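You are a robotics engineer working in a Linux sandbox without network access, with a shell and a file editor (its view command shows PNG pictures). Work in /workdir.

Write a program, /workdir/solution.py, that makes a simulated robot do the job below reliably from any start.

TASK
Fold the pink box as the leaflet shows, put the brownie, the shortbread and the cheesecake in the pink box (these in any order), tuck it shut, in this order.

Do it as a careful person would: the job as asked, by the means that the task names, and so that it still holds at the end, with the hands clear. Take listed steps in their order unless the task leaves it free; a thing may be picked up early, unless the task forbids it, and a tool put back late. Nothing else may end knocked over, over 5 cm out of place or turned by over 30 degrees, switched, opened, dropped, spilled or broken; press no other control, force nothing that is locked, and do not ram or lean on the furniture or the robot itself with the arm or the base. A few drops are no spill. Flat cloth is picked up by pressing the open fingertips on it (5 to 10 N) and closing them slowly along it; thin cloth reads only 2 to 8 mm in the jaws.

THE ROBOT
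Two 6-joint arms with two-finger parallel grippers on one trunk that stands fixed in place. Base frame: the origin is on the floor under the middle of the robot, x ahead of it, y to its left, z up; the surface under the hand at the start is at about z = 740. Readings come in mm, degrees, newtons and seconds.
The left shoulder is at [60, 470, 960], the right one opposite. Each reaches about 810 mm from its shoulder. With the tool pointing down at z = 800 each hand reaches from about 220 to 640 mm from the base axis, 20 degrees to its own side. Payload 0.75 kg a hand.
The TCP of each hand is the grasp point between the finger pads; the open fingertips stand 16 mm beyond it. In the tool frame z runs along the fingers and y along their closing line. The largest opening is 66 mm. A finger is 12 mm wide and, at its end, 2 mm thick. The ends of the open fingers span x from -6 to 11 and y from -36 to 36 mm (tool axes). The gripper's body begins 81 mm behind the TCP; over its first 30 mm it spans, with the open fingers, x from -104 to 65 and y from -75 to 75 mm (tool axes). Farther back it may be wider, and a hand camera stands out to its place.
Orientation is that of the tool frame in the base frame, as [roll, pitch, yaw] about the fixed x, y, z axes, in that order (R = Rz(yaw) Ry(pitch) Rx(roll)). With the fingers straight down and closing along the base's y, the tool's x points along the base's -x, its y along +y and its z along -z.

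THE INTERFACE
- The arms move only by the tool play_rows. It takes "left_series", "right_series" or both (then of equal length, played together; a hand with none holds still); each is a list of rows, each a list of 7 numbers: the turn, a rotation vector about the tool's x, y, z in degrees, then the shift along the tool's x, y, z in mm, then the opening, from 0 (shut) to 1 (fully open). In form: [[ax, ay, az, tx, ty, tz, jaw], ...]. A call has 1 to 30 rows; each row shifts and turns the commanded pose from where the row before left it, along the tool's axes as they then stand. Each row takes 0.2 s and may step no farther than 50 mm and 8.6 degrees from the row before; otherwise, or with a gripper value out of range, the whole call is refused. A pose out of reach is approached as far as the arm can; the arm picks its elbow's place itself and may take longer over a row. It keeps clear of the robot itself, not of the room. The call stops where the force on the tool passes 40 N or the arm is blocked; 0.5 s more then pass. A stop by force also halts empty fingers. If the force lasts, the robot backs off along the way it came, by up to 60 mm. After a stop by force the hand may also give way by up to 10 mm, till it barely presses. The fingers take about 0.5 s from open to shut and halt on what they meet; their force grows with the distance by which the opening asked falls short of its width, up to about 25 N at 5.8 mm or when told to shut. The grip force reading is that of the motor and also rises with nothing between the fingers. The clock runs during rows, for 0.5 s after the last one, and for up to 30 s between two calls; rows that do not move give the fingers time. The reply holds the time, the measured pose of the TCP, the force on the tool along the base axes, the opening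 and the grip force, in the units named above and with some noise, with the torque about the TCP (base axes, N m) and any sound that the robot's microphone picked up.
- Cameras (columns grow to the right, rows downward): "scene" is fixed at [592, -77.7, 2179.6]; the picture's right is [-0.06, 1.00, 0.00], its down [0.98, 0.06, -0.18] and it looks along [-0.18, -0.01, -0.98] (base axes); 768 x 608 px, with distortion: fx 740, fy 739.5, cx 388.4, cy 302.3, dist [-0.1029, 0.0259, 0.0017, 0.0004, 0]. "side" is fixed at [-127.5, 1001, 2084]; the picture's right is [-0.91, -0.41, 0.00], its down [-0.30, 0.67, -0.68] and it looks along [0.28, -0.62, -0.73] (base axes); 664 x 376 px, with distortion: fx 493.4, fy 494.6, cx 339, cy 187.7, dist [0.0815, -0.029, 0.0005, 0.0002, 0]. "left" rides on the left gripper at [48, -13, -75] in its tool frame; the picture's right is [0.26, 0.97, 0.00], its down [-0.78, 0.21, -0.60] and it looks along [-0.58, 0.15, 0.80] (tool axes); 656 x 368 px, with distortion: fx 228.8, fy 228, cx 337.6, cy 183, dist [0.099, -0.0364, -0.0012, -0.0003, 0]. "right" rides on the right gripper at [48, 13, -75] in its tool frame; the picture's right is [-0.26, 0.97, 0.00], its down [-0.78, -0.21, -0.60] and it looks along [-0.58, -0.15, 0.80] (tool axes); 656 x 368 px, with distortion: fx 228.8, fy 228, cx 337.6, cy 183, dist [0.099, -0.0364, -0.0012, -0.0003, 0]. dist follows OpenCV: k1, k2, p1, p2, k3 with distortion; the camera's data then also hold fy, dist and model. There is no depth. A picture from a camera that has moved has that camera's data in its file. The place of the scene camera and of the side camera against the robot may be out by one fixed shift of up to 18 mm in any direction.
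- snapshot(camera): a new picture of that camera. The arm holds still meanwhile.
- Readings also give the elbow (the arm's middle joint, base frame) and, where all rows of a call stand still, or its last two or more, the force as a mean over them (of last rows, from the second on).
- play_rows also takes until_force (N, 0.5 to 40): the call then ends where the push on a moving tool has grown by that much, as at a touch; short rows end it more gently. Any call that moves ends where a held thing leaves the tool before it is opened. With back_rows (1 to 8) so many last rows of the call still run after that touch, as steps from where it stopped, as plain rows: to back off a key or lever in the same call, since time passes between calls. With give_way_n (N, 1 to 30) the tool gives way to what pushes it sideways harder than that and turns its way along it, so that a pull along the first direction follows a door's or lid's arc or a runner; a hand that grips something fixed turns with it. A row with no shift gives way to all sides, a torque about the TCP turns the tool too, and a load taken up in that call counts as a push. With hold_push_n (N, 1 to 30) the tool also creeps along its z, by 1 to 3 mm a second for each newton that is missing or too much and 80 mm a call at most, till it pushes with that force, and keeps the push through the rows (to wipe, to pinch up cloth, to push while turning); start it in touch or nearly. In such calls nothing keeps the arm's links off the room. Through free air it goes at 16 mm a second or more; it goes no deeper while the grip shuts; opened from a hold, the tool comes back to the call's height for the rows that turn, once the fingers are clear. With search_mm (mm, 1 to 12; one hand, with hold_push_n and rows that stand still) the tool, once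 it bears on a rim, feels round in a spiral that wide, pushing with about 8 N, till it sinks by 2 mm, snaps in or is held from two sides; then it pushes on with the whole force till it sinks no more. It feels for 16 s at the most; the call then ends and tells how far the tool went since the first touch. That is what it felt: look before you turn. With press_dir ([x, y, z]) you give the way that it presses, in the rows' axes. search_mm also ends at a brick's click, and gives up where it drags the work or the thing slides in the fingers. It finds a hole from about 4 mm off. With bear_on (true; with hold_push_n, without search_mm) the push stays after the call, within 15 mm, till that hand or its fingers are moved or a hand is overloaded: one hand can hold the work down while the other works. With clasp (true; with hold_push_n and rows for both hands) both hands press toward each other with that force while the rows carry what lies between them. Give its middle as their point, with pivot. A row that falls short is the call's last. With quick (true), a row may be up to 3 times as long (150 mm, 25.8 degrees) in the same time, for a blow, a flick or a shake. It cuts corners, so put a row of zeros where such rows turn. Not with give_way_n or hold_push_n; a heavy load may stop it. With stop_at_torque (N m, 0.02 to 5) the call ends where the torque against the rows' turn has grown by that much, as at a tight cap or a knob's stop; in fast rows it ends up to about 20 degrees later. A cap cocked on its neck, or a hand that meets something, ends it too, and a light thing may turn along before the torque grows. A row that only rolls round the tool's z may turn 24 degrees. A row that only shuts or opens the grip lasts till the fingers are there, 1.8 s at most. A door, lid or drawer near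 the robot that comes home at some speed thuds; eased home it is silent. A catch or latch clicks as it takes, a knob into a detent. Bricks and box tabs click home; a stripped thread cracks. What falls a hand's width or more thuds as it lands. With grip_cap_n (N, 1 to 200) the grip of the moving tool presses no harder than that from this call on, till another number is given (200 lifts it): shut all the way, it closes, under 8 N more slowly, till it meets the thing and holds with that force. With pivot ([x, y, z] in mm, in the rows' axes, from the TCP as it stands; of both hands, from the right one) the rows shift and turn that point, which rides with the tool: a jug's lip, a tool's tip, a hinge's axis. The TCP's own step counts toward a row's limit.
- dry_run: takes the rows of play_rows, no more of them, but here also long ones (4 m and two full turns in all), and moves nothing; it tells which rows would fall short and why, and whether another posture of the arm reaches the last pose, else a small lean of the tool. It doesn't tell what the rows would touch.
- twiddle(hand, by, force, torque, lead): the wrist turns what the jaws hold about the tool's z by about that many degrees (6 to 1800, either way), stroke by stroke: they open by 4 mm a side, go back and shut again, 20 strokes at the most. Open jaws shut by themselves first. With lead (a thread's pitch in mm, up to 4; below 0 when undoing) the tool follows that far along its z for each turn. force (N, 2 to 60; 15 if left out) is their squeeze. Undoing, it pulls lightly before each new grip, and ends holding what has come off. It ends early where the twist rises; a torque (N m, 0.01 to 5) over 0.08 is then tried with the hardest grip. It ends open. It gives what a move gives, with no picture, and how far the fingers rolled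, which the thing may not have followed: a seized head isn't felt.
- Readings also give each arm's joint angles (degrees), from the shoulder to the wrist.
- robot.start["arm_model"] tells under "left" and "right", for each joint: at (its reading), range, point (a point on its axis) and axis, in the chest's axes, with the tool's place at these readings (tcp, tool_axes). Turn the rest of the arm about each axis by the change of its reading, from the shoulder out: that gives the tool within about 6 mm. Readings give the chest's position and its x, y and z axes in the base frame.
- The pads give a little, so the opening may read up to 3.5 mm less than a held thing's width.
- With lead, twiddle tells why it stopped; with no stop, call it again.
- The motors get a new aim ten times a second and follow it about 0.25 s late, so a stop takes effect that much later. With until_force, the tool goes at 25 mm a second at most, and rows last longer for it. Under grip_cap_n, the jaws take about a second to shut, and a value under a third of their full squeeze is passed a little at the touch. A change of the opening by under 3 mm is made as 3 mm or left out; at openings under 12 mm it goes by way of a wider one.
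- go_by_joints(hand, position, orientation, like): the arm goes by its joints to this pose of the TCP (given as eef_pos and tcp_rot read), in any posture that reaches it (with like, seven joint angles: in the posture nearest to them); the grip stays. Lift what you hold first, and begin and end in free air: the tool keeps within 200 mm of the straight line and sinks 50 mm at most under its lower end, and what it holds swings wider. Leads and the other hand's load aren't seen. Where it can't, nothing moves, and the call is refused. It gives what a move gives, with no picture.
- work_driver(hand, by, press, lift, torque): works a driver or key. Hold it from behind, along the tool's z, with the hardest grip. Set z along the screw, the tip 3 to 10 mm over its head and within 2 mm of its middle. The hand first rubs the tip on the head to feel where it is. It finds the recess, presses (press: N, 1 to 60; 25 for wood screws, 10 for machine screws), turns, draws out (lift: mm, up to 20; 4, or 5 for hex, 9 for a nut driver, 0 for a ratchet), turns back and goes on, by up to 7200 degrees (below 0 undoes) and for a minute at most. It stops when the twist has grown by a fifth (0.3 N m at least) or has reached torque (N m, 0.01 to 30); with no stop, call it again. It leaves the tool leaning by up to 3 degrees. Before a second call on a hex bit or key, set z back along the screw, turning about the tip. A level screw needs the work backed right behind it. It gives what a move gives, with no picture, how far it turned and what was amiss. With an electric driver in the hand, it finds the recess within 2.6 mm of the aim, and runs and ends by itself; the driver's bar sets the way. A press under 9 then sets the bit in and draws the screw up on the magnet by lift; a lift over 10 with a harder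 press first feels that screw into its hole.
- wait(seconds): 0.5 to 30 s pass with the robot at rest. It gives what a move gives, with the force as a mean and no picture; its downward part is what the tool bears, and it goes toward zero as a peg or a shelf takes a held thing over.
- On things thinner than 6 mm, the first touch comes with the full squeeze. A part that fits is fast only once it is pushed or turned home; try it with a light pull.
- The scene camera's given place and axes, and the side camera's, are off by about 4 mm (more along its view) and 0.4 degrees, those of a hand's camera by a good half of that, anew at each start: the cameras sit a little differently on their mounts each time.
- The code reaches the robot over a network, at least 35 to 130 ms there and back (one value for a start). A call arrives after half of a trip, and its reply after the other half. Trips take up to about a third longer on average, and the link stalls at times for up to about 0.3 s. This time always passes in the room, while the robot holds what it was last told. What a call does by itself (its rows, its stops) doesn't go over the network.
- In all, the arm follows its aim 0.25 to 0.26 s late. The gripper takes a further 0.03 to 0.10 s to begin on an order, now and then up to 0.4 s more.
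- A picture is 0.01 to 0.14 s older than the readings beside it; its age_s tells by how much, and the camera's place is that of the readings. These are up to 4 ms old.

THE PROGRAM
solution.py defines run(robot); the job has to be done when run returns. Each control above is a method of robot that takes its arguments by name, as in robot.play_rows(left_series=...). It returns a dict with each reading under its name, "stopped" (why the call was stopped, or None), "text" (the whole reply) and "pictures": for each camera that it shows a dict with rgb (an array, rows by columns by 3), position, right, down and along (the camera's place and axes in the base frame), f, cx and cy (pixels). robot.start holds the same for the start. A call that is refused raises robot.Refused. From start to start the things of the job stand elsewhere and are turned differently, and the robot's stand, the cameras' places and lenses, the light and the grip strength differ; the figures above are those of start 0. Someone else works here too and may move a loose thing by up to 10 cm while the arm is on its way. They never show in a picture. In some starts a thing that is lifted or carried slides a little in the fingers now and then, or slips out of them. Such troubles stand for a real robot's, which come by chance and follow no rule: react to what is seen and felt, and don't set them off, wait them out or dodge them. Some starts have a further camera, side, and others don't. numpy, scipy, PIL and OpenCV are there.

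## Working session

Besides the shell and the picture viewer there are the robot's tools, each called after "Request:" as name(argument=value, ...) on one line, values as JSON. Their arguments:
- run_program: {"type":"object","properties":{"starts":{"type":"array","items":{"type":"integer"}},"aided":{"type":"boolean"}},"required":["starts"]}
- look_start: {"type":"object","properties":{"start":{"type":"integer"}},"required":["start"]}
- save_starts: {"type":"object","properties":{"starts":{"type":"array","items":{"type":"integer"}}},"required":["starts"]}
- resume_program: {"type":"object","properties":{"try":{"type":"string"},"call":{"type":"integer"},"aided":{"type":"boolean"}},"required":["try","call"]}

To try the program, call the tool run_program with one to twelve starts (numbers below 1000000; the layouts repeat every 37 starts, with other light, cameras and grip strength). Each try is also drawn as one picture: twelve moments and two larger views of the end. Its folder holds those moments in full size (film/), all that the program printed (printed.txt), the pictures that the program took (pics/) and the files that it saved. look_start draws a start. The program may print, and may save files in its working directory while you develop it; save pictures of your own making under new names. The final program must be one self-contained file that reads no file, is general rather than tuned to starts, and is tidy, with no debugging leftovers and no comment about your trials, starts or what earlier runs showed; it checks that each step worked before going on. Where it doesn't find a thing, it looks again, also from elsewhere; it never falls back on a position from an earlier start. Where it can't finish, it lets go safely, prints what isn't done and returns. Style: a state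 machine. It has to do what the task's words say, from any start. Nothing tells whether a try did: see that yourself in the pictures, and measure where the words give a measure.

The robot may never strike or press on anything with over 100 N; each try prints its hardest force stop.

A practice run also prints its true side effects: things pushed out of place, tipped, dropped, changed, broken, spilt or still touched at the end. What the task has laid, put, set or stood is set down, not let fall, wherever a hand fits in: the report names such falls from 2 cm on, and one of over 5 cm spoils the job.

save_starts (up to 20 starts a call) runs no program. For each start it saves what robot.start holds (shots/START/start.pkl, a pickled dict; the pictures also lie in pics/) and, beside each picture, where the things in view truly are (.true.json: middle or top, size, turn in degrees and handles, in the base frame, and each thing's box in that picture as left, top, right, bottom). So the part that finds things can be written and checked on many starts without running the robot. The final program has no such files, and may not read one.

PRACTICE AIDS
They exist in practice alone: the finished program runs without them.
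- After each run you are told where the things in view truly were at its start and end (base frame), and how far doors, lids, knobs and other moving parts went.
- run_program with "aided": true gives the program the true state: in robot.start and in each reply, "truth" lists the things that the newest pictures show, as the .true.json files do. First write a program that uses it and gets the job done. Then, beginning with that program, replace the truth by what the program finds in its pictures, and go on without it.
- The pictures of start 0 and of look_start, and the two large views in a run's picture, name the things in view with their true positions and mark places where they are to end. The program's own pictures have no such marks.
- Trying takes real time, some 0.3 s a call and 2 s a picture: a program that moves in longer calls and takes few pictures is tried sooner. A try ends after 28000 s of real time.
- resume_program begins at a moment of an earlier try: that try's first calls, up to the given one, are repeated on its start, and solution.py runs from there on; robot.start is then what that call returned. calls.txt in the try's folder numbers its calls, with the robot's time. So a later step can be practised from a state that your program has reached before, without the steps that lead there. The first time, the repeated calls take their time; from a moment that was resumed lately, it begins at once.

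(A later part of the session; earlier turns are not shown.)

Request:
run_program(starts=[519,569,239,31,510,532,546,592,549,533,607,585], aided=true)

```text
start 519: the program ran to its end; ended at 2839 s after 1096 calls; force stops 0; side effects: none; picture: runs/114_start519/film.png
truly, at the start (base frame, mm): pink box middle [332.0, -191.0, 741.0], turned -174.0 degrees; brownie middle [360.0, 90.0, 751.0], turned 157.0 degrees; pink box inside top [332.0, -193.0, 743.0], turned -174.0 degrees; shortbread middle [550.0, 43.0, 749.0], turned -67.0 degrees; cheesecake middle [395.0, 234.0, 751.0], turned 133.0 degrees; pink box inner wall middle [313.0, -12.0, 741.0], turned to 0.0 degrees (shut 90.0, open 0.0); pink box wall top middle [316.0, -41.0, 741.0], turned to -0.0 degrees (shut 90.0, open 0.0); pink box left side middle [448.0, -179.0, 741.0], turned to 0.0 degrees (shut 90.0, open 0.0); pink box back wall middle [344.0, -313.0, 741.0], turned to -0.0 degrees (shut 90.0, open 0.0); pink box front wall middle [319.0, -69.0, 741.0], turned to -0.0 degrees (shut 90.0, open 0.0); pink box left back ear middle [460.0, -300.0, 741.0], turned to 0.0 degrees (shut 90.0, open 0.0); pink box left front ear middle [436.0, -57.0, 741.0], turned to -0.0 degrees (shut 90.0, open 0.0); pink box right side middle [215.0, -203.0, 741.0], turned to 0.0 degrees (shut 90.0, open 0.0); pink box right back ear middle [228.0, -324.0, 741.0], turned to 0.0 degrees (shut 90.0, open 0.0); pink box right front ear middle [203.0, -81.0, 741.0], turned to -0.0 degrees (shut 90.0, open 0.0); pink box lid middle [356.0, -429.0, 741.0], turned to 0.0 degrees (shut 90.0, open 0.0)
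truly, at the end (base frame, mm): pink box middle [368.0, 9.0, 741.0], turned 178.0 degrees; brownie middle [358.0, -22.0, 754.0], turned -93.0 degrees; pink box inside top [368.0, 7.0, 743.0], turned 178.0 degrees; shortbread middle [330.0, 42.0, 752.0], turned -3.0 degrees; cheesecake middle [406.0, 41.0, 754.0], turned 177.0 degrees; brass vane wheel middle [624.0, 680.0, 805.0], turned -90.0 degrees; pink box wall top middle [372.0, 103.0, 793.0], turned to 88.5 degrees (shut 90.0, open 0.0)
truly, parts that move: pink box inner wall turns from 90 (shut) to 0 (open) degrees: 0 at the start, -0.1 to 124.6 on the way, 90.7 at the end; pink box wall top turns from 90 (shut) to 0 (open) degrees: -0 at the start, -0 to 91.2 on the way, 88.5 at the end; pink box left side turns from 90 (shut) to 0 (open) degrees: 0 at the start, 0 to 132.8 on the way, 89.5 at the end; pink box back wall turns from 90 (shut) to 0 (open) degrees: -0 at the start, -1 to 90.5 on the way, 87.7 at the end; pink box front wall turns from 90 (shut) to 0 (open) degrees: -0 at the start, -0.2 to 90.8 on the way, 89.4 at the end; pink box left back ear turns from 90 (shut) to 0 (open) degrees: 0 at the start, -0.2 to 152.8 on the way, 89.7 at the end; pink box left front ear turns from 90 (shut) to 0 (open) degrees: -0 at the start, -1.1 to 140.8 on the way, 89.6 at the end; pink box right side turns from 90 (shut) to 0 (open) degrees: 0 at the start, 0 to 137.8 on the way, 89.5 at the end
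END None troubles 0 visits 1 1 3 3 5 4 3 2 2 2 4 3 2 6 3 5 3 2 3 3 2 2 5 calls 1096 sim 2839 real 1590 cpu 150

start 569: the program ran to its end; ended at 2386 s after 1107 calls; force stops 0; side effects: none; picture: runs/114_start569/film.png
truly, at the start (base frame, mm): pink box middle [411.0, -153.0, 741.0], turned -165.0 degrees; brownie middle [398.0, 126.0, 751.0], turned 7.0 degrees; pink box inside top [411.0, -155.0, 743.0], turned -165.0 degrees; shortbread middle [506.0, 86.0, 749.0], turned -109.0 degrees; cheesecake middle [604.0, 142.0, 751.0], turned -166.0 degrees; pink box right side middle [297.0, -183.0, 741.0], turned to 0.0 degrees (shut 90.0, open 0.0); steel bell bracket middle [559.0, 750.0, 779.0], turned -90.0 degrees; pink box back wall middle [442.0, -271.0, 741.0], turned to -0.0 degrees (shut 90.0, open 0.0); pink box right back ear middle [328.0, -300.0, 741.0], turned to 0.0 degrees (shut 90.0, open 0.0); pink box front wall middle [380.0, -35.0, 741.0], turned to -0.0 degrees (shut 90.0, open 0.0); pink box right front ear middle [266.0, -64.0, 741.0], turned to -0.0 degrees (shut 90.0, open 0.0); pink box left side middle [524.0, -123.0, 741.0], turned to 0.0 degrees (shut 90.0, open 0.0); pink box wall top middle [372.0, -7.0, 741.0], turned to -0.0 degrees (shut 90.0, open 0.0); pink box left back ear middle [555.0, -241.0, 741.0], turned to 0.0 degrees (shut 90.0, open 0.0); pink box inner wall middle [365.0, 21.0, 741.0], turned to 0.0 degrees (shut 90.0, open 0.0); pink box lid middle [471.0, -384.0, 741.0], turned to 0.0 degrees (shut 90.0, open 0.0)
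truly, at the end (base frame, mm): pink box middle [570.0, -331.0, 742.0], turned 82.0 degrees; brownie middle [406.0, 211.0, 751.0], turned 15.0 degrees; pink box inside top [569.0, -331.0, 743.0], turned 82.0 degrees; shortbread middle [509.0, 207.0, 749.0], turned -89.0 degrees; cheesecake middle [547.0, 329.0, 751.0], turned -150.0 degrees; pink box left lid wing middle [318.0, -382.0, 763.0], turned to 91.4 degrees (shut 90.0, open 0.0); pink box left back ear middle [464.0, -380.0, 768.0], turned to 78.8 degrees (shut 90.0, open 0.0); pink box lid flap middle [234.0, -282.0, 763.0], turned to 63.7 degrees (shut 90.0, open 0.0); pink box lid middle [334.0, -296.0, 743.0], turned to 1.1 degrees (shut 90.0, open 0.0); pink box back wall middle [449.0, -313.0, 742.0], turned to -0.5 degrees (shut 90.0, open 0.0); pink box left side middle [557.0, -422.0, 767.0], turned to 89.4 degrees (shut 90.0, open 0.0); pink box right back ear middle [483.0, -254.0, 768.0], turned to 81.0 degrees (shut 90.0, open 0.0); pink box right lid wing middle [346.0, -192.0, 751.0], turned to 23.5 degrees (shut 90.0, open 0.0)
truly, parts that move: pink box right side turns from 90 (shut) to 0 (open) degrees: 0 at the start, 0 to 133.3 on the way, 89.4 at the end; pink box back wall turns from 90 (shut) to 0 (open) degrees: -0 at the start, -2.9 to 11.9 on the way, -0.5 at the end; pink box right back ear turns from 90 (shut) to 0 (open) degrees: 0 at the start, -0.4 to 140.2 on the way, 81 at the end; pink box front wall turns from 90 (shut) to 0 (open) degrees: -0 at the start, -0.2 to 90.9 on the way, 89.5 at the end; pink box right front ear turns from 90 (shut) to 0 (open) degrees: -0 at the start, -0.4 to 141.1 on the way, 89.6 at the end; pink box left side turns from 90 (shut) to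 0 (open) degrees: 0 at the start, 0 to 137.6 on the way, 89.4 at the end; pink box wall top turns from 90 (shut) to 0 (open) degrees: -0 at the start, -0 to 93.9 on the way, 76.1 at the end; pink box left back ear turns from 90 (shut) to 0 (open) degrees: 0 at the start, -4.6 to 137.6 on the way, 78.8 at the end
Not done: raise the near wing, square the near back ear, square the far back ear, raise the back wall, put in the cheesecake, put in the shortbread, put in the brownie, tuck the box shut
END raise the near wing troubles 22 visits 1 1 4 4 5 4 3 2 2 2 5 3 2 6 3 24 calls 1107 sim 2386 real 1379 cpu 126

start 239: the program ran to its end; ended at 2915 s after 1198 calls; force stops 1, the hardest at 40 N; side effects: none; picture: runs/114_start239/film.png
truly, at the start (base frame, mm): pink box middle [436.0, -129.0, 741.0], turned 143.0 degrees; brownie middle [329.0, 134.0, 751.0], turned -77.0 degrees; pink box inside top [435.0, -131.0, 743.0], turned 143.0 degrees; shortbread middle [440.0, 207.0, 749.0], turned -77.0 degrees; cheesecake middle [616.0, 141.0, 751.0], turned -109.0 degrees; pink box right side middle [342.0, -59.0, 741.0], turned to 0.0 degrees (shut 90.0, open 0.0); pink box right back ear middle [269.0, -157.0, 741.0], turned to 0.0 degrees (shut 90.0, open 0.0); pink box right front ear middle [416.0, 39.0, 741.0], turned to -0.0 degrees (shut 90.0, open 0.0); pink box back wall middle [363.0, -227.0, 741.0], turned to -0.0 degrees (shut 90.0, open 0.0); pink box front wall middle [509.0, -32.0, 741.0], turned to -0.0 degrees (shut 90.0, open 0.0); pink box wall top middle [527.0, -8.0, 741.0], turned to -0.0 degrees (shut 90.0, open 0.0); pink box right lid wing middle [205.0, -260.0, 741.0], turned to 0.0 degrees (shut 90.0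, open 0.0); pink box left side middle [530.0, -200.0, 741.0], turned to 0.0 degrees (shut 90.0, open 0.0); pink box lid middle [293.0, -321.0, 741.0], turned to 0.0 degrees (shut 90.0, open 0.0); pink box inner wall middle [544.0, 14.0, 741.0], turned to -0.0 degrees (shut 90.0, open 0.0); pink box left back ear middle [457.0, -297.0, 741.0], turned to 0.0 degrees (shut 90.0, open 0.0)
truly, at the end (base frame, mm): pink box middle [367.0, 20.0, 741.0], turned 179.0 degrees; brownie middle [358.0, -9.0, 754.0], turned -1.0 degrees; pink box inside top [367.0, 19.0, 743.0], turned 179.0 degrees; shortbread middle [329.0, 56.0, 752.0], turned -2.0 degrees; cheesecake middle [408.0, 55.0, 754.0], turned -2.0 degrees; pink box wall top middle [369.0, 114.0, 792.0], turned to 90.9 degrees (shut 90.0, open 0.0); pink box right front ear middle [307.0, 115.0, 767.0], turned to 89.6 degrees (shut 90.0, open 0.0); pink box front wall middle [369.0, 117.0, 767.0], turned to 89.4 degrees (shut 90.0, open 0.0)
truly, parts that move: pink box right side turns from 90 (shut) to 0 (open) degrees: 0 at the start, 0 to 137.7 on the way, 89.3 at the end; pink box right back ear turns from 90 (shut) to 0 (open) degrees: 0 at the start, -4.7 to 151.7 on the way, 89.4 at the end; pink box right front ear turns from 90 (shut) to 0 (open) degrees: -0 at the start, -4.5 to 139.1 on the way, 89.6 at the end; pink box back wall turns from 90 (shut) to 0 (open) degrees: -0 at the start, -0.9 to 90.5 on the way, 87.4 at the end; pink box front wall turns from 90 (shut) to 0 (open) degrees: -0 at the start, -0.2 to 90.6 on the way, 89.4 at the end; pink box wall top turns from 90 (shut) to 0 (open) degrees: -0 at the start, -0 to 94 on the way, 90.9 at the end; pink box right lid wing turns from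 90 (shut) to 0 (open) degrees: 0 at the start, 0 to 160 on the way, 95.3 at the end; pink box left side turns from 90 (shut) to 0 (open) degrees: 0 at the start, 0 to 136.8 on the way, 89.4 at the end
END None troubles 1 visits 1 1 4 5 5 4 3 2 2 2 6 3 2 6 3 5 3 2 3 3 2 2 3 calls 1198 sim 2915 real 1629 cpu 150

start 31: the program ran to its end; ended at 2712 s after 1096 calls; force stops 0; side effects: none; picture: runs/114_start31/film.png
truly, at the start (base frame, mm): pink box middle [366.0, -135.0, 741.0], turned 146.0 degrees; brownie middle [333.0, 163.0, 751.0], turned -108.0 degrees; pink box inside top [365.0, -136.0, 743.0], turned 146.0 degrees; shortbread middle [327.0, 234.0, 749.0], turned 176.0 degrees; cheesecake middle [452.0, 332.0, 751.0], turned -147.0 degrees; pink box right side middle [269.0, -69.0, 741.0], turned to 0.0 degrees (shut 90.0, open 0.0); pink box right front ear middle [338.0, 32.0, 741.0], turned to -0.0 degrees (shut 90.0, open 0.0); pink box right back ear middle [201.0, -170.0, 741.0], turned to 0.0 degrees (shut 90.0, open 0.0); pink box front wall middle [434.0, -34.0, 741.0], turned to -0.0 degrees (shut 90.0, open 0.0); pink box wall top middle [451.0, -10.0, 741.0], turned to -0.0 degrees (shut 90.0, open 0.0); pink box back wall middle [298.0, -236.0, 741.0], turned to -0.0 degrees (shut 90.0, open 0.0); pink box inner wall middle [467.0, 14.0, 741.0], turned to 0.0 degrees (shut 90.0, open 0.0); pink box left side middle [463.0, -200.0, 741.0], turned to -0.0 degrees (shut 90.0, open 0.0); pink box left front ear middle [532.0, -99.0, 741.0], turned to -0.0 degrees (shut 90.0, open 0.0); pink box right lid wing middle [141.0, -276.0, 741.0], turned to 0.0 degrees (shut 90.0, open 0.0); pink box left back ear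 middle [395.0, -301.0, 741.0], turned to 0.0 degrees (shut 90.0, open 0.0)
truly, at the end (base frame, mm): pink box middle [361.0, 21.0, 741.0], turned 179.0 degrees; brownie middle [352.0, -8.0, 754.0], turned -91.0 degrees; pink box inside top [361.0, 19.0, 743.0], turned 179.0 degrees; shortbread middle [324.0, 54.0, 752.0], turned 178.0 degrees; pink box wall top middle [363.0, 114.0, 793.0], turned to 89.3 degrees (shut 90.0, open 0.0); pink box right front ear middle [300.0, 115.0, 767.0], turned to 89.6 degrees (shut 90.0, open 0.0); pink box front wall middle [363.0, 117.0, 767.0], turned to 89.4 degrees (shut 90.0, open 0.0)
truly, parts that move: pink box right side turns from 90 (shut) to 0 (open) degrees: 0 at the start, 0 to 138.7 on the way, 89.2 at the end; pink box right front ear turns from 90 (shut) to 0 (open) degrees: -0 at the start, -6.2 to 138.2 on the way, 89.6 at the end; pink box right back ear turns from 90 (shut) to 0 (open) degrees: 0 at the start, -6.3 to 152.5 on the way, 89.4 at the end; pink box front wall turns from 90 (shut) to 0 (open) degrees: -0 at the start, -0.9 to 90.6 on the way, 89.4 at the end; pink box wall top turns from 90 (shut) to 0 (open) degrees: -0 at the start, -0 to 93.9 on the way, 89.3 at the end; pink box back wall turns from 90 (shut) to 0 (open) degrees: -0 at the start, -1 to 90.5 on the way, 87.3 at the end; pink box inner wall turns from 90 (shut) to 0 (open) degrees: 0 at the start, -0.3 to 121.7 on the way, 89.9 at the end; pink box left side turns from 90 (shut) to 0 (open) degrees: -0 at the start, -0 to 138 on the way, 89.2 at the end
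END None troubles 0 visits 1 1 2 4 5 4 3 2 2 2 5 3 2 6 3 5 3 2 3 3 2 2 3 calls 1096 sim 2712 real 1527 cpu 145

start 510: the program ran to its end; ended at 2843 s after 1153 calls; force stops 0; side effects: none; picture: runs/114_start510/film.png
truly, at the start (base frame, mm): pink box middle [464.0, -276.0, 741.0], turned 171.0 degrees; brownie middle [357.0, 201.0, 751.0], turned 121.0 degrees; pink box inside top [463.0, -278.0, 743.0], turned 171.0 degrees; shortbread middle [317.0, 85.0, 749.0], turned 93.0 degrees; cheesecake middle [463.0, 9.0, 751.0], turned -135.0 degrees; pink box back wall middle [444.0, -397.0, 741.0], turned to -0.0 degrees (shut 90.0, open 0.0); pink box right back ear middle [328.0, -377.0, 741.0], turned to 0.0 degrees (shut 90.0, open 0.0); pink box right side middle [348.0, -257.0, 741.0], turned to 0.0 degrees (shut 90.0, open 0.0); pink box left back ear middle [559.0, -415.0, 741.0], turned to 0.0 degrees (shut 90.0, open 0.0); pink box left side middle [579.0, -295.0, 741.0], turned to 0.0 degrees (shut 90.0, open 0.0); pink box lid middle [425.0, -512.0, 741.0], turned to 0.0 degrees (shut 90.0, open 0.0); pink box right lid wing middle [318.0, -498.0, 741.0], turned to 0.0 degrees (shut 90.0, open 0.0); pink box front wall middle [484.0, -155.0, 741.0], turned to -0.0 degrees (shut 90.0, open 0.0); pink box right front ear middle [368.0, -136.0, 741.0], turned to -0.0 degrees (shut 90.0, open 0.0); pink box inner wall middle [493.0, -99.0, 741.0], turned to 0.0 degrees (shut 90.0, open 0.0); pink box wall top middle [488.0, -127.0, 741.0], turned to -0.0 degrees (shut 90.0, open 0.0)
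truly, at the end (base frame, mm): pink box middle [364.0, 41.0, 741.0], turned 178.0 degrees; brownie middle [355.0, 10.0, 754.0], turned 177.0 degrees; pink box inside top [364.0, 39.0, 743.0], turned 178.0 degrees; shortbread middle [328.0, 77.0, 752.0], turned 177.0 degrees; cheesecake middle [406.0, 70.0, 754.0], turned -3.0 degrees; pink box wall top middle [368.0, 134.0, 793.0], turned to 89.1 degrees (shut 90.0, open 0.0); pink box right front ear middle [305.0, 137.0, 767.0], turned to 89.6 degrees (shut 90.0, open 0.0); pink box front wall middle [368.0, 137.0, 767.0], turned to 89.4 degrees (shut 90.0, open 0.0); pink box lid flap middle [368.0, 126.0, 780.0], turned to 89.1 degrees (shut 90.0, open 0.0); pink box inner wall middle [368.0, 130.0, 768.0], turned to 90.1 degrees (shut 90.0, open 0.0); pink box left front ear middle [430.0, 131.0, 767.0], turned to 89.6 degrees (shut 90.0, open 0.0)
truly, parts that move: pink box back wall turns from 90 (shut) to 0 (open) degrees: -0 at the start, -1.5 to 89.1 on the way, 87.3 at the end; pink box right back ear turns from 90 (shut) to 0 (open) degrees: 0 at the start, -0.5 to 153.8 on the way, 89.4 at the end; pink box right side turns from 90 (shut) to 0 (open) degrees: 0 at the start, 0 to 132.6 on the way, 89.1 at the end; pink box left back ear turns from 90 (shut) to 0 (open) degrees: 0 at the start, -4.4 to 152.5 on the way, 89.4 at the end; pink box left side turns from 90 (shut) to 0 (open) degrees: 0 at the start, 0 to 137.5 on the way, 89.6 at the end; pink box lid turns from 90 (shut) to 0 (open) degrees: 0 at the start, -1.2 to 90 on the way, 90 at the end; pink box right lid wing turns from 90 (shut) to 0 (open) degrees: 0 at the start, 0 to 158.2 on the way, 93.9 at the end; pink box front wall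 turns from 90 (shut) to 0 (open) degrees: -0 at the start, -0.2 to 90.6 on the way, 89.4 at the end
END None troubles 0 visits 1 1 4 2 5 4 3 2 2 2 5 3 2 6 4 5 3 2 3 2 2 2 4 calls 1153 sim 2843 real 1615 cpu 157

start 532: the program ran to its end; ended at 2759 s after 1106 calls; force stops 0; side effects: none; picture: runs/114_start532/film.png
truly, at the start (base frame, mm): pink box middle [411.0, -153.0, 741.0], turned -165.0 degrees; brownie middle [398.0, 126.0, 751.0], turned 7.0 degrees; pink box inside top [411.0, -155.0, 743.0], turned -165.0 degrees; shortbread middle [506.0, 86.0, 749.0], turned -109.0 degrees; cheesecake middle [604.0, 142.0, 751.0], turned -166.0 degrees; pink box right side middle [297.0, -183.0, 741.0], turned to 0.0 degrees (shut 90.0, open 0.0); pink box back wall middle [442.0, -271.0, 741.0], turned to -0.0 degrees (shut 90.0, open 0.0); pink box right back ear middle [328.0, -300.0, 741.0], turned to 0.0 degrees (shut 90.0, open 0.0); pink box front wall middle [380.0, -35.0, 741.0], turned to -0.0 degrees (shut 90.0, open 0.0); pink box inner wall middle [365.0, 21.0, 741.0], turned to 0.0 degrees (shut 90.0, open 0.0); pink box left side middle [524.0, -123.0, 741.0], turned to 0.0 degrees (shut 90.0, open 0.0); pink box right front ear middle [266.0, -64.0, 741.0], turned to -0.0 degrees (shut 90.0, open 0.0); pink box wall top middle [372.0, -7.0, 741.0], turned to -0.0 degrees (shut 90.0, open 0.0); pink box left back ear middle [555.0, -241.0, 741.0], turned to 0.0 degrees (shut 90.0, open 0.0); pink box left front ear middle [493.0, -5.0, 741.0], turned to -0.0 degrees (shut 90.0, open 0.0); pink box lid middle [471.0, -384.0, 741.0], turned to 0.0 degrees (shut 90.0, open 0.0)
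truly, at the end (base frame, mm): pink box middle [373.0, 22.0, 741.0], turned 179.0 degrees; brownie middle [365.0, -7.0, 754.0], turned 88.0 degrees; pink box inside top [373.0, 20.0, 743.0], turned 179.0 degrees; shortbread middle [336.0, 58.0, 752.0], turned -1.0 degrees; cheesecake middle [412.0, 56.0, 754.0], turned -2.0 degrees; pink box wall top middle [375.0, 115.0, 793.0], turned to 90.3 degrees (shut 90.0, open 0.0); pink box right front ear middle [313.0, 116.0, 767.0], turned to 89.6 degrees (shut 90.0, open 0.0); pink box front wall middle [375.0, 118.0, 767.0], turned to 89.4 degrees (shut 90.0, open 0.0); pink box lid flap middle [375.0, 107.0, 778.0], turned to 88.6 degrees (shut 90.0, open 0.0); pink box inner wall middle [375.0, 111.0, 767.0], turned to 88.9 degrees (shut 90.0, open 0.0)
truly, parts that move: pink box right side turns from 90 (shut) to 0 (open) degrees: 0 at the start, 0 to 136.5 on the way, 89.2 at the end; pink box back wall turns from 90 (shut) to 0 (open) degrees: -0 at the start, -1.3 to 90.5 on the way, 87.4 at the end; pink box right back ear turns from 90 (shut) to 0 (open) degrees: 0 at the start, -2.9 to 152.7 on the way, 89.4 at the end; pink box front wall turns from 90 (shut) to 0 (open) degrees: -0 at the start, -0.2 to 90.6 on the way, 89.4 at the end; pink box inner wall turns from 90 (shut) to 0 (open) degrees: 0 at the start, 0 to 125.2 on the way, 88.9 at the end; pink box left side turns from 90 (shut) to 0 (open) degrees: 0 at the start, 0 to 137 on the way, 89.5 at the end; pink box right front ear turns from 90 (shut) to 0 (open) degrees: -0 at the start, -2.8 to 139.2 on the way, 89.6 at the end; pink box wall top turns from 90 (shut) to 0 (open) degrees: -0 at the start, -0 to 94.2 on the way, 90.3 at the end
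END None troubles 0 visits 1 1 4 4 5 4 3 2 2 2 5 3 2 6 3 5 3 2 3 3 2 2 3 calls 1106 sim 2759 real 1587 cpu 155

start 546: the program ran to its end; ended at 2975 s after 1261 calls; force stops 0; side effects: none; picture: runs/114_start546/film.png
truly, at the start (base frame, mm): pink box middle [391.0, -136.0, 741.0], turned 173.0 degrees; brownie middle [310.0, 288.0, 751.0], turned 165.0 degrees; pink box inside top [391.0, -138.0, 743.0], turned 173.0 degrees; shortbread middle [572.0, 90.0, 749.0], turned 61.0 degrees; cheesecake middle [412.0, 207.0, 751.0], turned -18.0 degrees; pink box right side middle [275.0, -122.0, 741.0], turned to 0.0 degrees (shut 90.0, open 0.0); pink box front wall middle [406.0, -15.0, 741.0], turned to -0.0 degrees (shut 90.0, open 0.0); pink box right front ear middle [290.0, 0.0, 741.0], turned to -0.0 degrees (shut 90.0, open 0.0); pink box wall top middle [410.0, 14.0, 741.0], turned to -0.0 degrees (shut 90.0, open 0.0); pink box inner wall middle [413.0, 42.0, 741.0], turned to 0.0 degrees (shut 90.0, open 0.0); pink box right back ear middle [260.0, -243.0, 741.0], turned to 0.0 degrees (shut 90.0, open 0.0); pink box back wall middle [376.0, -258.0, 741.0], turned to -0.0 degrees (shut 90.0, open 0.0); pink box left side middle [507.0, -151.0, 741.0], turned to 0.0 degrees (shut 90.0, open 0.0); pink box left front ear middle [522.0, -29.0, 741.0], turned to -0.0 degrees (shut 90.0, open 0.0); pink box left back ear middle [492.0, -272.0, 741.0], turned to 0.0 degrees (shut 90.0, open 0.0); pink box lid middle [361.0, -374.0, 741.0], turned to 0.0 degrees (shut 90.0, open 0.0)
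truly, at the end (base frame, mm): pink box middle [372.0, 14.0, 741.0], turned 178.0 degrees; brownie middle [362.0, -11.0, 754.0], turned 178.0 degrees; pink box inside top [372.0, 12.0, 743.0], turned 178.0 degrees; shortbread middle [338.0, 50.0, 752.0], turned 176.0 degrees; cheesecake middle [412.0, 48.0, 754.0], turned -3.0 degrees; brass vane wheel middle [574.0, 730.0, 805.0], turned -90.0 degrees; pink box wall top middle [376.0, 108.0, 792.0], turned to 90.5 degrees (shut 90.0, open 0.0); pink box right front ear middle [313.0, 110.0, 767.0], turned to 89.6 degrees (shut 90.0, open 0.0)
truly, parts that move: pink box right side turns from 90 (shut) to 0 (open) degrees: 0 at the start, 0 to 138 on the way, 89.3 at the end; pink box front wall turns from 90 (shut) to 0 (open) degrees: -0 at the start, -1 to 90.6 on the way, 89.4 at the end; pink box right front ear turns from 90 (shut) to 0 (open) degrees: -0 at the start, -5.1 to 139.5 on the way, 89.6 at the end; pink box wall top turns from 90 (shut) to 0 (open) degrees: -0 at the start, -0 to 93.9 on the way, 90.5 at the end; pink box inner wall turns from 90 (shut) to 0 (open) degrees: 0 at the start, 0 to 125.3 on the way, 88.7 at the end; pink box right back ear turns from 90 (shut) to 0 (open) degrees: 0 at the start, -5.2 to 152.2 on the way, 89.4 at the end; pink box back wall turns from 90 (shut) to 0 (open) degrees: -0 at the start, -1.4 to 90.5 on the way, 87.2 at the end; pink box left side turns from 90 (shut) to 0 (open) degrees: 0 at the start, 0 to 137.6 on the way, 89.7 at the end
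END None troubles 1 visits 1 1 8 2 5 4 3 2 2 2 5 3 2 6 4 6 3 2 3 3 2 2 5 calls 1261 sim 2975 real 1652 cpu 173

start 592: the program ran to its end; ended at 2810 s after 1136 calls; force stops 1, the hardest at 40 N; side effects: none; picture: runs/114_start592/film.png
truly, at the start (base frame, mm): pink box middle [382.0, -159.0, 741.0], turned 156.0 degrees; brownie middle [333.0, 150.0, 751.0], turned 30.0 degrees; pink box inside top [381.0, -161.0, 743.0], turned 156.0 degrees; shortbread middle [305.0, 276.0, 749.0], turned -62.0 degrees; cheesecake middle [442.0, 141.0, 751.0], turned 73.0 degrees; pink box right front ear middle [325.0, 1.0, 741.0], turned to -0.0 degrees (shut 90.0, open 0.0); pink box right side middle [275.0, -111.0, 741.0], turned to 0.0 degrees (shut 90.0, open 0.0); pink box inner wall middle [455.0, 5.0, 741.0], turned to 0.0 degrees (shut 90.0, open 0.0); pink box right back ear middle [225.0, -222.0, 741.0], turned to 0.0 degrees (shut 90.0, open 0.0); pink box back wall middle [332.0, -271.0, 741.0], turned to -0.0 degrees (shut 90.0, open 0.0); pink box wall top middle [444.0, -21.0, 741.0], turned to -0.0 degrees (shut 90.0, open 0.0); pink box front wall middle [432.0, -48.0, 741.0], turned to -0.0 degrees (shut 90.0, open 0.0); pink box left side middle [489.0, -207.0, 741.0], turned to 0.0 degrees (shut 90.0, open 0.0); pink box left back ear middle [439.0, -318.0, 741.0], turned to 0.0 degrees (shut 90.0, open 0.0); pink box left front ear middle [539.0, -95.0, 741.0], turned to -0.0 degrees (shut 90.0, open 0.0); pink box lid middle [284.0, -377.0, 741.0], turned to 0.0 degrees (shut 90.0, open 0.0)
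truly, at the end (base frame, mm): pink box middle [367.0, 28.0, 741.0], turned 178.0 degrees; brownie middle [357.0, 0.0, 754.0], turned 88.0 degrees; pink box inside top [367.0, 27.0, 743.0], turned 178.0 degrees; shortbread middle [330.0, 65.0, 752.0], turned -2.0 degrees; cheesecake middle [408.0, 61.0, 754.0], turned 177.0 degrees; pink box wall top middle [371.0, 122.0, 793.0], turned to 89.0 degrees (shut 90.0, open 0.0); pink box right front ear middle [309.0, 124.0, 767.0], turned to 89.6 degrees (shut 90.0, open 0.0); pink box front wall middle [371.0, 125.0, 767.0], turned to 89.4 degrees (shut 90.0, open 0.0)
truly, parts that move: pink box right front ear turns from 90 (shut) to 0 (open) degrees: -0 at the start, -5.6 to 139.7 on the way, 89.6 at the end; pink box right side turns from 90 (shut) to 0 (open) degrees: 0 at the start, 0 to 138.4 on the way, 89.4 at the end; pink box inner wall turns from 90 (shut) to 0 (open) degrees: 0 at the start, -0.2 to 125.9 on the way, 90.2 at the end; pink box right back ear turns from 90 (shut) to 0 (open) degrees: 0 at the start, -5.8 to 150.2 on the way, 89.4 at the end; pink box back wall turns from 90 (shut) to 0 (open) degrees: -0 at the start, -0.6 to 90.5 on the way, 87 at the end; pink box wall top turns from 90 (shut) to 0 (open) degrees: -0 at the start, -0 to 93.9 on the way, 89 at the end; pink box front wall turns from 90 (shut) to 0 (open) degrees: -0 at the start, -0.7 to 90.6 on the way, 89.4 at the end; pink box left side turns from 90 (shut) to 0 (open) degrees: 0 at the start, 0 to 138 on the way, 89.4 at the end
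END None troubles 1 visits 1 1 3 4 5 4 3 2 2 2 5 3 2 6 3 5 3 2 3 3 2 2 5 calls 1136 sim 2810 real 1614 cpu 155

start 549: the program ran to its end; ended at 2805 s after 1161 calls; force stops 1, the hardest at 40 N; side effects: none; picture: runs/114_start549/film.png
truly, at the start (base frame, mm): pink box middle [366.0, -135.0, 741.0], turned 146.0 degrees; brownie middle [333.0, 163.0, 751.0], turned -108.0 degrees; pink box inside top [365.0, -136.0, 743.0], turned 146.0 degrees; shortbread middle [327.0, 234.0, 749.0], turned 176.0 degrees; cheesecake middle [452.0, 332.0, 751.0], turned -147.0 degrees; pink box right side middle [269.0, -69.0, 741.0], turned to 0.0 degrees (shut 90.0, open 0.0); pink box right front ear middle [338.0, 32.0, 741.0], turned to -0.0 degrees (shut 90.0, open 0.0); pink box front wall middle [434.0, -34.0, 741.0], turned to -0.0 degrees (shut 90.0, open 0.0); pink box wall top middle [451.0, -10.0, 741.0], turned to -0.0 degrees (shut 90.0, open 0.0); pink box right back ear middle [201.0, -170.0, 741.0], turned to 0.0 degrees (shut 90.0, open 0.0); pink box inner wall middle [467.0, 14.0, 741.0], turned to 0.0 degrees (shut 90.0, open 0.0); pink box back wall middle [298.0, -236.0, 741.0], turned to -0.0 degrees (shut 90.0, open 0.0); pink box left side middle [463.0, -200.0, 741.0], turned to -0.0 degrees (shut 90.0, open 0.0); pink box left front ear middle [532.0, -99.0, 741.0], turned to -0.0 degrees (shut 90.0, open 0.0); pink box right lid wing middle [141.0, -276.0, 741.0], turned to 0.0 degrees (shut 90.0, open 0.0); pink box left back ear middle [395.0, -301.0, 741.0], turned to 0.0 degrees (shut 90.0, open 0.0)
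truly, at the end (base frame, mm): pink box middle [363.0, 23.0, 741.0], turned -179.0 degrees; brownie middle [355.0, -8.0, 754.0], turned -89.0 degrees; pink box inside top [363.0, 21.0, 743.0], turned -179.0 degrees; shortbread middle [324.0, 56.0, 752.0], turned -179.0 degrees; cheesecake middle [399.0, 58.0, 754.0], turned 1.0 degrees; pink box wall top middle [362.0, 116.0, 793.0], turned to 89.2 degrees (shut 90.0, open 0.0); pink box right front ear middle [299.0, 115.0, 767.0], turned to 89.6 degrees (shut 90.0, open 0.0); pink box front wall middle [362.0, 120.0, 767.0], turned to 89.4 degrees (shut 90.0, open 0.0)
truly, parts that move: pink box right side turns from 90 (shut) to 0 (open) degrees: 0 at the start, 0 to 138.8 on the way, 89.3 at the end; pink box right front ear turns from 90 (shut) to 0 (open) degrees: -0 at the start, -6.3 to 136.3 on the way, 89.6 at the end; pink box front wall turns from 90 (shut) to 0 (open) degrees: -0 at the start, -0.8 to 90.5 on the way, 89.4 at the end; pink box wall top turns from 90 (shut) to 0 (open) degrees: -0 at the start, -0 to 92.1 on the way, 89.2 at the end; pink box right back ear turns from 90 (shut) to 0 (open) degrees: 0 at the start, -6.5 to 150.9 on the way, 89.4 at the end; pink box inner wall turns from 90 (shut) to 0 (open) degrees: 0 at the start, 0 to 127.5 on the way, 90 at the end; pink box back wall turns from 90 (shut) to 0 (open) degrees: -0 at the start, -1.4 to 90.5 on the way, 87.1 at the end; pink box left side turns from 90 (shut) to 0 (open) degrees: -0 at the start, -0 to 137.6 on the way, 89.3 at the end
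END None troubles 1 visits 1 1 2 5 5 4 3 2 2 2 5 3 2 6 4 5 3 2 3 3 2 2 4 calls 1161 sim 2805 real 1580 cpu 143

start 533: the program ran to its end; ended at 2948 s after 1198 calls; force stops 0; side effects: none; picture: runs/114_start533/film.png
truly, at the start (base frame, mm): pink box middle [431.0, -188.0, 741.0], turned -178.0 degrees; brownie middle [577.0, 93.0, 751.0], turned -35.0 degrees; pink box inside top [431.0, -190.0, 743.0], turned -178.0 degrees; shortbread middle [484.0, 121.0, 749.0], turned -127.0 degrees; cheesecake middle [659.0, 113.0, 751.0], turned 102.0 degrees; pink box back wall middle [435.0, -310.0, 741.0], turned to -0.0 degrees (shut 90.0, open 0.0); pink box right back ear middle [318.0, -314.0, 741.0], turned to 0.0 degrees (shut 90.0, open 0.0); pink box right side middle [314.0, -192.0, 741.0], turned to 0.0 degrees (shut 90.0, open 0.0); pink box left back ear middle [552.0, -306.0, 741.0], turned to 0.0 degrees (shut 90.0, open 0.0); pink box left side middle [548.0, -185.0, 741.0], turned to 0.0 degrees (shut 90.0, open 0.0); pink box lid middle [439.0, -427.0, 741.0], turned to 0.0 degrees (shut 90.0, open 0.0); pink box front wall middle [427.0, -66.0, 741.0], turned to -0.0 degrees (shut 90.0, open 0.0); steel bell bracket middle [609.0, 800.0, 779.0], turned -90.0 degrees; pink box right lid wing middle [332.0, -434.0, 741.0], turned to 0.0 degrees (shut 90.0, open 0.0); pink box left lid wing middle [546.0, -427.0, 741.0], turned to 0.0 degrees (shut 90.0, open 0.0); pink box right front ear middle [311.0, -69.0, 741.0], turned to -0.0 degrees (shut 90.0, open 0.0)
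truly, at the end (base frame, mm): pink box middle [370.0, 20.0, 741.0], turned 180.0 degrees; brownie middle [364.0, -8.0, 754.0], turned -1.0 degrees; pink box inside top [370.0, 18.0, 743.0], turned 180.0 degrees; shortbread middle [333.0, 55.0, 752.0], turned 0.0 degrees; cheesecake middle [410.0, 54.0, 754.0], turned 180.0 degrees; pink box wall top middle [371.0, 114.0, 793.0], turned to 87.2 degrees (shut 90.0, open 0.0); pink box right front ear middle [308.0, 114.0, 767.0], turned to 89.6 degrees (shut 90.0, open 0.0)
truly, parts that move: pink box back wall turns from 90 (shut) to 0 (open) degrees: -0 at the start, -1.1 to 90.5 on the way, 87.8 at the end; pink box right back ear turns from 90 (shut) to 0 (open) degrees: 0 at the start, -6.1 to 151.6 on the way, 89.4 at the end; pink box right side turns from 90 (shut) to 0 (open) degrees: 0 at the start, 0 to 138.6 on the way, 89.2 at the end; pink box left back ear turns from 90 (shut) to 0 (open) degrees: 0 at the start, -4.4 to 149.7 on the way, 89.4 at the end; pink box left side turns from 90 (shut) to 0 (open) degrees: 0 at the start, 0 to 137.5 on the way, 89.2 at the end; pink box lid turns from 90 (shut) to 0 (open) degrees: 0 at the start, -1.6 to 91.7 on the way, 91.7 at the end; pink box front wall turns from 90 (shut) to 0 (open) degrees: -0 at the start, -0.3 to 90.5 on the way, 89.4 at the end; pink box right lid wing turns from 90 (shut) to 0 (open) degrees: 0 at the start, 0 to 152.6 on the way, 90.3 at the end
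END None troubles 0 visits 1 1 5 1 5 4 3 2 2 2 5 4 2 6 5 5 3 2 3 3 2 2 3 calls 1198 sim 2948 real 1655 cpu 160

start 607: the program ran to its end; ended at 2772 s after 1144 calls; force stops 0; side effects: none; picture: runs/114_start607/film.png
truly, at the start (base frame, mm): pink box middle [431.0, -188.0, 741.0], turned -178.0 degrees; brownie middle [577.0, 93.0, 751.0], turned -35.0 degrees; pink box inside top [431.0, -190.0, 743.0], turned -178.0 degrees; shortbread middle [484.0, 121.0, 749.0], turned -127.0 degrees; cheesecake middle [659.0, 113.0, 751.0], turned 102.0 degrees; pink box right side middle [314.0, -192.0, 741.0], turned to 0.0 degrees (shut 90.0, open 0.0); pink box right back ear middle [318.0, -314.0, 741.0], turned to 0.0 degrees (shut 90.0, open 0.0); pink box back wall middle [435.0, -310.0, 741.0], turned to -0.0 degrees (shut 90.0, open 0.0); pink box right front ear middle [311.0, -69.0, 741.0], turned to -0.0 degrees (shut 90.0, open 0.0); pink box front wall middle [427.0, -66.0, 741.0], turned to -0.0 degrees (shut 90.0, open 0.0); pink box wall top middle [427.0, -37.0, 741.0], turned to -0.0 degrees (shut 90.0, open 0.0); pink box left side middle [548.0, -185.0, 741.0], turned to 0.0 degrees (shut 90.0, open 0.0); pink box inner wall middle [426.0, -9.0, 741.0], turned to 0.0 degrees (shut 90.0, open 0.0); pink box left back ear middle [552.0, -306.0, 741.0], turned to 0.0 degrees (shut 90.0, open 0.0); pink box right lid wing middle [332.0, -434.0, 741.0], turned to 0.0 degrees (shut 90.0, open 0.0); pink box lid middle [439.0, -427.0, 741.0], turned to 0.0 degrees (shut 90.0, open 0.0)
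truly, at the end (base frame, mm): pink box middle [366.0, 25.0, 741.0], turned 178.0 degrees; brownie middle [359.0, -7.0, 754.0], turned -2.0 degrees; pink box inside top [366.0, 23.0, 743.0], turned 178.0 degrees; shortbread middle [328.0, 62.0, 752.0], turned -2.0 degrees; cheesecake middle [409.0, 57.0, 754.0], turned 178.0 degrees; pink box wall top middle [369.0, 119.0, 793.0], turned to 89.6 degrees (shut 90.0, open 0.0); pink box right front ear middle [307.0, 121.0, 767.0], turned to 89.6 degrees (shut 90.0, open 0.0); pink box front wall middle [369.0, 122.0, 767.0], turned to 89.4 degrees (shut 90.0, open 0.0)
truly, parts that move: pink box right side turns from 90 (shut) to 0 (open) degrees: 0 at the start, 0 to 138.3 on the way, 89.3 at the end; pink box right back ear turns from 90 (shut) to 0 (open) degrees: 0 at the start, -5.7 to 152.4 on the way, 89.4 at the end; pink box back wall turns from 90 (shut) to 0 (open) degrees: -0 at the start, -1.3 to 90.5 on the way, 87 at the end; pink box right front ear turns from 90 (shut) to 0 (open) degrees: -0 at the start, -5.6 to 139 on the way, 89.6 at the end; pink box front wall turns from 90 (shut) to 0 (open) degrees: -0 at the start, -0.2 to 90.6 on the way, 89.4 at the end; pink box wall top turns from 90 (shut) to 0 (open) degrees: -0 at the start, -0 to 94 on the way, 89.6 at the end; pink box left side turns from 90 (shut) to 0 (open) degrees: 0 at the start, 0 to 137.8 on the way, 89.4 at the end; pink box inner wall turns from 90 (shut) to 0 (open) degrees: 0 at the start, -0.2 to 124 on the way, 89.6 at the end
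END None troubles 0 visits 1 1 5 1 5 4 3 2 2 2 5 3 2 6 3 5 3 2 3 3 2 2 5 calls 1144 sim 2772 real 1595 cpu 163

start 585: the program ran to its end; ended at 2523 s after 1015 calls; force stops 1, the hardest at 40 N; side effects: none; picture: runs/114_start585/film.png
truly, at the start (base frame, mm): pink box middle [300.0, -71.0, 741.0], turned 179.0 degrees; brownie middle [314.0, 230.0, 751.0], turned 36.0 degrees; pink box inside top [300.0, -73.0, 743.0], turned 179.0 degrees; shortbread middle [481.0, 97.0, 749.0], turned -98.0 degrees; cheesecake middle [551.0, 303.0, 751.0], turned 41.0 degrees; pink box front wall middle [302.0, 51.0, 741.0], turned to -0.0 degrees (shut 90.0, open 0.0); pink box right side middle [183.0, -70.0, 741.0], turned to 0.0 degrees (shut 90.0, open 0.0); pink box wall top middle [302.0, 80.0, 741.0], turned to -0.0 degrees (shut 90.0, open 0.0); pink box left side middle [417.0, -73.0, 741.0], turned to 0.0 degrees (shut 90.0, open 0.0); pink box right front ear middle [185.0, 53.0, 741.0], turned to -0.0 degrees (shut 90.0, open 0.0); pink box back wall middle [299.0, -194.0, 741.0], turned to -0.0 degrees (shut 90.0, open 0.0); pink box inner wall middle [303.0, 108.0, 741.0], turned to 0.0 degrees (shut 90.0, open 0.0); pink box left front ear middle [419.0, 50.0, 741.0], turned to -0.0 degrees (shut 90.0, open 0.0); pink box right back ear middle [182.0, -191.0, 741.0], turned to 0.0 degrees (shut 90.0, open 0.0); pink box left back ear middle [415.0, -195.0, 741.0], turned to 0.0 degrees (shut 90.0, open 0.0); pink box lid middle [297.0, -311.0, 741.0], turned to 0.0 degrees (shut 90.0, open 0.0)
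truly, at the end (base frame, mm): pink box middle [363.0, 22.0, 741.0], turned 180.0 degrees; brownie middle [355.0, -10.0, 754.0], turned 90.0 degrees; pink box inside top [363.0, 20.0, 743.0], turned 180.0 degrees; shortbread middle [325.0, 57.0, 752.0], turned 0.0 degrees; cheesecake middle [402.0, 56.0, 754.0], turned 180.0 degrees; pink box wall top middle [363.0, 115.0, 793.0], turned to 90.2 degrees (shut 90.0, open 0.0); pink box front wall middle [363.0, 119.0, 767.0], turned to 89.4 degrees (shut 90.0, open 0.0)
truly, parts that move: pink box front wall turns from 90 (shut) to 0 (open) degrees: -0 at the start, -0.2 to 90.6 on the way, 89.4 at the end; pink box right side turns from 90 (shut) to 0 (open) degrees: 0 at the start, 0 to 138.9 on the way, 89.6 at the end; pink box wall top turns from 90 (shut) to 0 (open) degrees: -0 at the start, -0 to 94 on the way, 90.2 at the end; pink box left side turns from 90 (shut) to 0 (open) degrees: 0 at the start, 0 to 137.8 on the way, 89.7 at the end; pink box right front ear turns from 90 (shut) to 0 (open) degrees: -0 at the start, -6.5 to 139.2 on the way, 89.6 at the end; pink box back wall turns from 90 (shut) to 0 (open) degrees: -0 at the start, -0.9 to 90.5 on the way, 87.7 at the end; pink box inner wall turns from 90 (shut) to 0 (open) degrees: 0 at the start, -0.1 to 123 on the way, 89 at the end; pink box left front ear turns from 90 (shut) to 0 (open) degrees: -0 at the start, -4.8 to 139.8 on the way, 89.6 at the end
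END None troubles 1 visits 1 1 2 1 5 4 3 2 2 2 4 3 2 6 3 5 3 2 3 3 2 2 3 calls 1015 sim 2523 real 1355 cpu 143
```

```bash
cd /workdir; grep -n "Done: raise the flap" -A32 runs/114_start569/dbg.txt | cut -c1-220; for s in 239 546 592 549 585; do echo == $s; grep -B3 "^Trouble" runs/114_start$s/dbg.txt | cut -c1-200; done
```

```text
103:Done: raise the flap
104-    look 747 near wing [339. -12.  90.] nw=1 
105-  > 747 1767s carry right near side -40 -1.0 0 [460. -30.  90.] margin 25
106-    look 764 near wing [458. -31.  90.] nw=1 
107-  > 764 1796s prise near wing -240 -1 0 margin 57
108-    look 786 near wing [ 541. -341.    4.] nw=24 ERR [-60.5 315.9  86.1] nw=-24 q0.05/303 NOFIT
109-   !! 789 ['the right forearm leant on something, up to 15 N']
110-   !! 791 ['the right forearm leant on something, up to 40 N', 'heard: thud', 'hardest press of base, trunk or arm so far: 31 N', 'stopped in row 3 (right hand): the arm was blocked (forearm on something outside); th
111-Trouble (raise the near wing): stopped in row 3 (right hand): the arm was blocked (forearm on something outside)
112-   !! 792 ['hardest press of base, trunk or arm so far: 31 N']
113-   !! 794 ['hardest press of base, trunk or arm so far: 31 N']
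114-    look 796 near wing [ 564. -331.   -8.] RIM=76 IW=103 nw=24 ERR [-148.   281.9   98.4] nw=-24 q0.15/290 NOFIT
115-   !! 797 ['hardest press of base, trunk or arm so far: 31 N']
116-   !! 799 ['hardest press of base, trunk or arm so far: 31 N']
117-   !! 801 ['hardest press of base, trunk or arm so far: 31 N']
118-   !! 803 ['hardest press of base, trunk or arm so far: 31 N']
119-   !! 805 ['hardest press of base, trunk or arm so far: 31 N']
120-Trouble (raise the near wing): the box is not in sight
121-   !! 807 ['hardest press of base, trunk or arm so far: 31 N']
122-   !! 809 ['hardest press of base, trunk or arm so far: 31 N']
123-    look 811 near wing [ 564. -331.   -8.] nw=24 ERR [-148.   281.9   98.4] nw=-24 q0.14/290 NOFIT
124-   !! 812 ['hardest press of base, trunk or arm so far: 31 N']
125-   !! 814 ['hardest press of base, trunk or arm so far: 31 N']
126-   !! 816 ['hardest press of base, trunk or arm so far: 31 N']
127-   !! 818 ['hardest press of base, trunk or arm so far: 31 N']
128-   !! 820 ['hardest press of base, trunk or arm so far: 31 N']
129-Trouble (raise the near wing): the box is not in sight
130-   !! 822 ['hardest press of base, trunk or arm so far: 31 N']
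131-   !! 824 ['hardest press of base, trunk or arm so far: 31 N']
132-    look 826 near wing [ 564. -331.   -8.] nw=24 ERR [-148.   281.9   98.4] nw=-24 q0.15/315 NOFIT
133-   !! 827 ['hardest press of base, trunk or arm so far: 31 N']
134-   !! 829 ['hardest press of base, trunk or arm so far: 31 N']
135-   !! 831 ['hardest press of base, trunk or arm so far: 31 N']
== 239
    look 470 inner [ 363. -293.   91.] IW=5 
  > 470 1064s prise inner 0 -1 0 margin 65
   !! 484 ['stopped in row 2 (right hand): the force on the tool passed its limit at 40 N (the readings are from after the stop); the commanded pose is ']
Trouble (raise the inner wall): stopped in row 2 (right hand): the force on the tool passed its limit at 40 N (the readings are from after the stop)
== 546
    cake shortbread [572.0, 90.0, 749.0] 0 err [-4.   2.6  1. ]
  > 46 98s draw_cake left shortbread [524. 131.  62.] margin 23
    sees 52 shortbread False 0.33 true [ 35.  -74.6  -0.5]
Trouble (set the cakes aside): the shortbread is no longer there
== 592
    look 398 inner [ 363. -289.   90.] IW=-0 
  > 398 919s prise inner 0 -1 0 margin 61
   !! 410 ['stopped in row 4 (right hand): the force on the tool passed its limit at 40 N (the readings are from after the stop); the commanded pose is ']
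Trouble (raise the inner wall): stopped in row 4 (right hand): the force on the tool passed its limit at 40 N (the readings are from after the stop)
== 549
    look 398 inner [ 363. -288.   90.] IW=-0 
  > 398 911s prise inner 0 -1 0 margin 70
   !! 414 ['stopped in row 5 (right hand): the force on the tool passed its limit at 40 N (the readings are from after the stop); the commanded pose is ']
Trouble (raise the inner wall): stopped in row 5 (right hand): the force on the tool passed its limit at 40 N (the readings are from after the stop)
== 585
    look 679 near wing [466. -26.  91.] nw=82 
  > 679 1633s flatten near wing -240 -1 0 margin 48
   !! 692 ['stopped in row 5 (right hand): the force on the tool passed its limit at 40 N (the readings are from after the stop); the commanded pose is ']
Trouble (raise the near wing): stopped in row 5 (right hand): the force on the tool passed its limit at 40 N (the readings are from after the stop)
```

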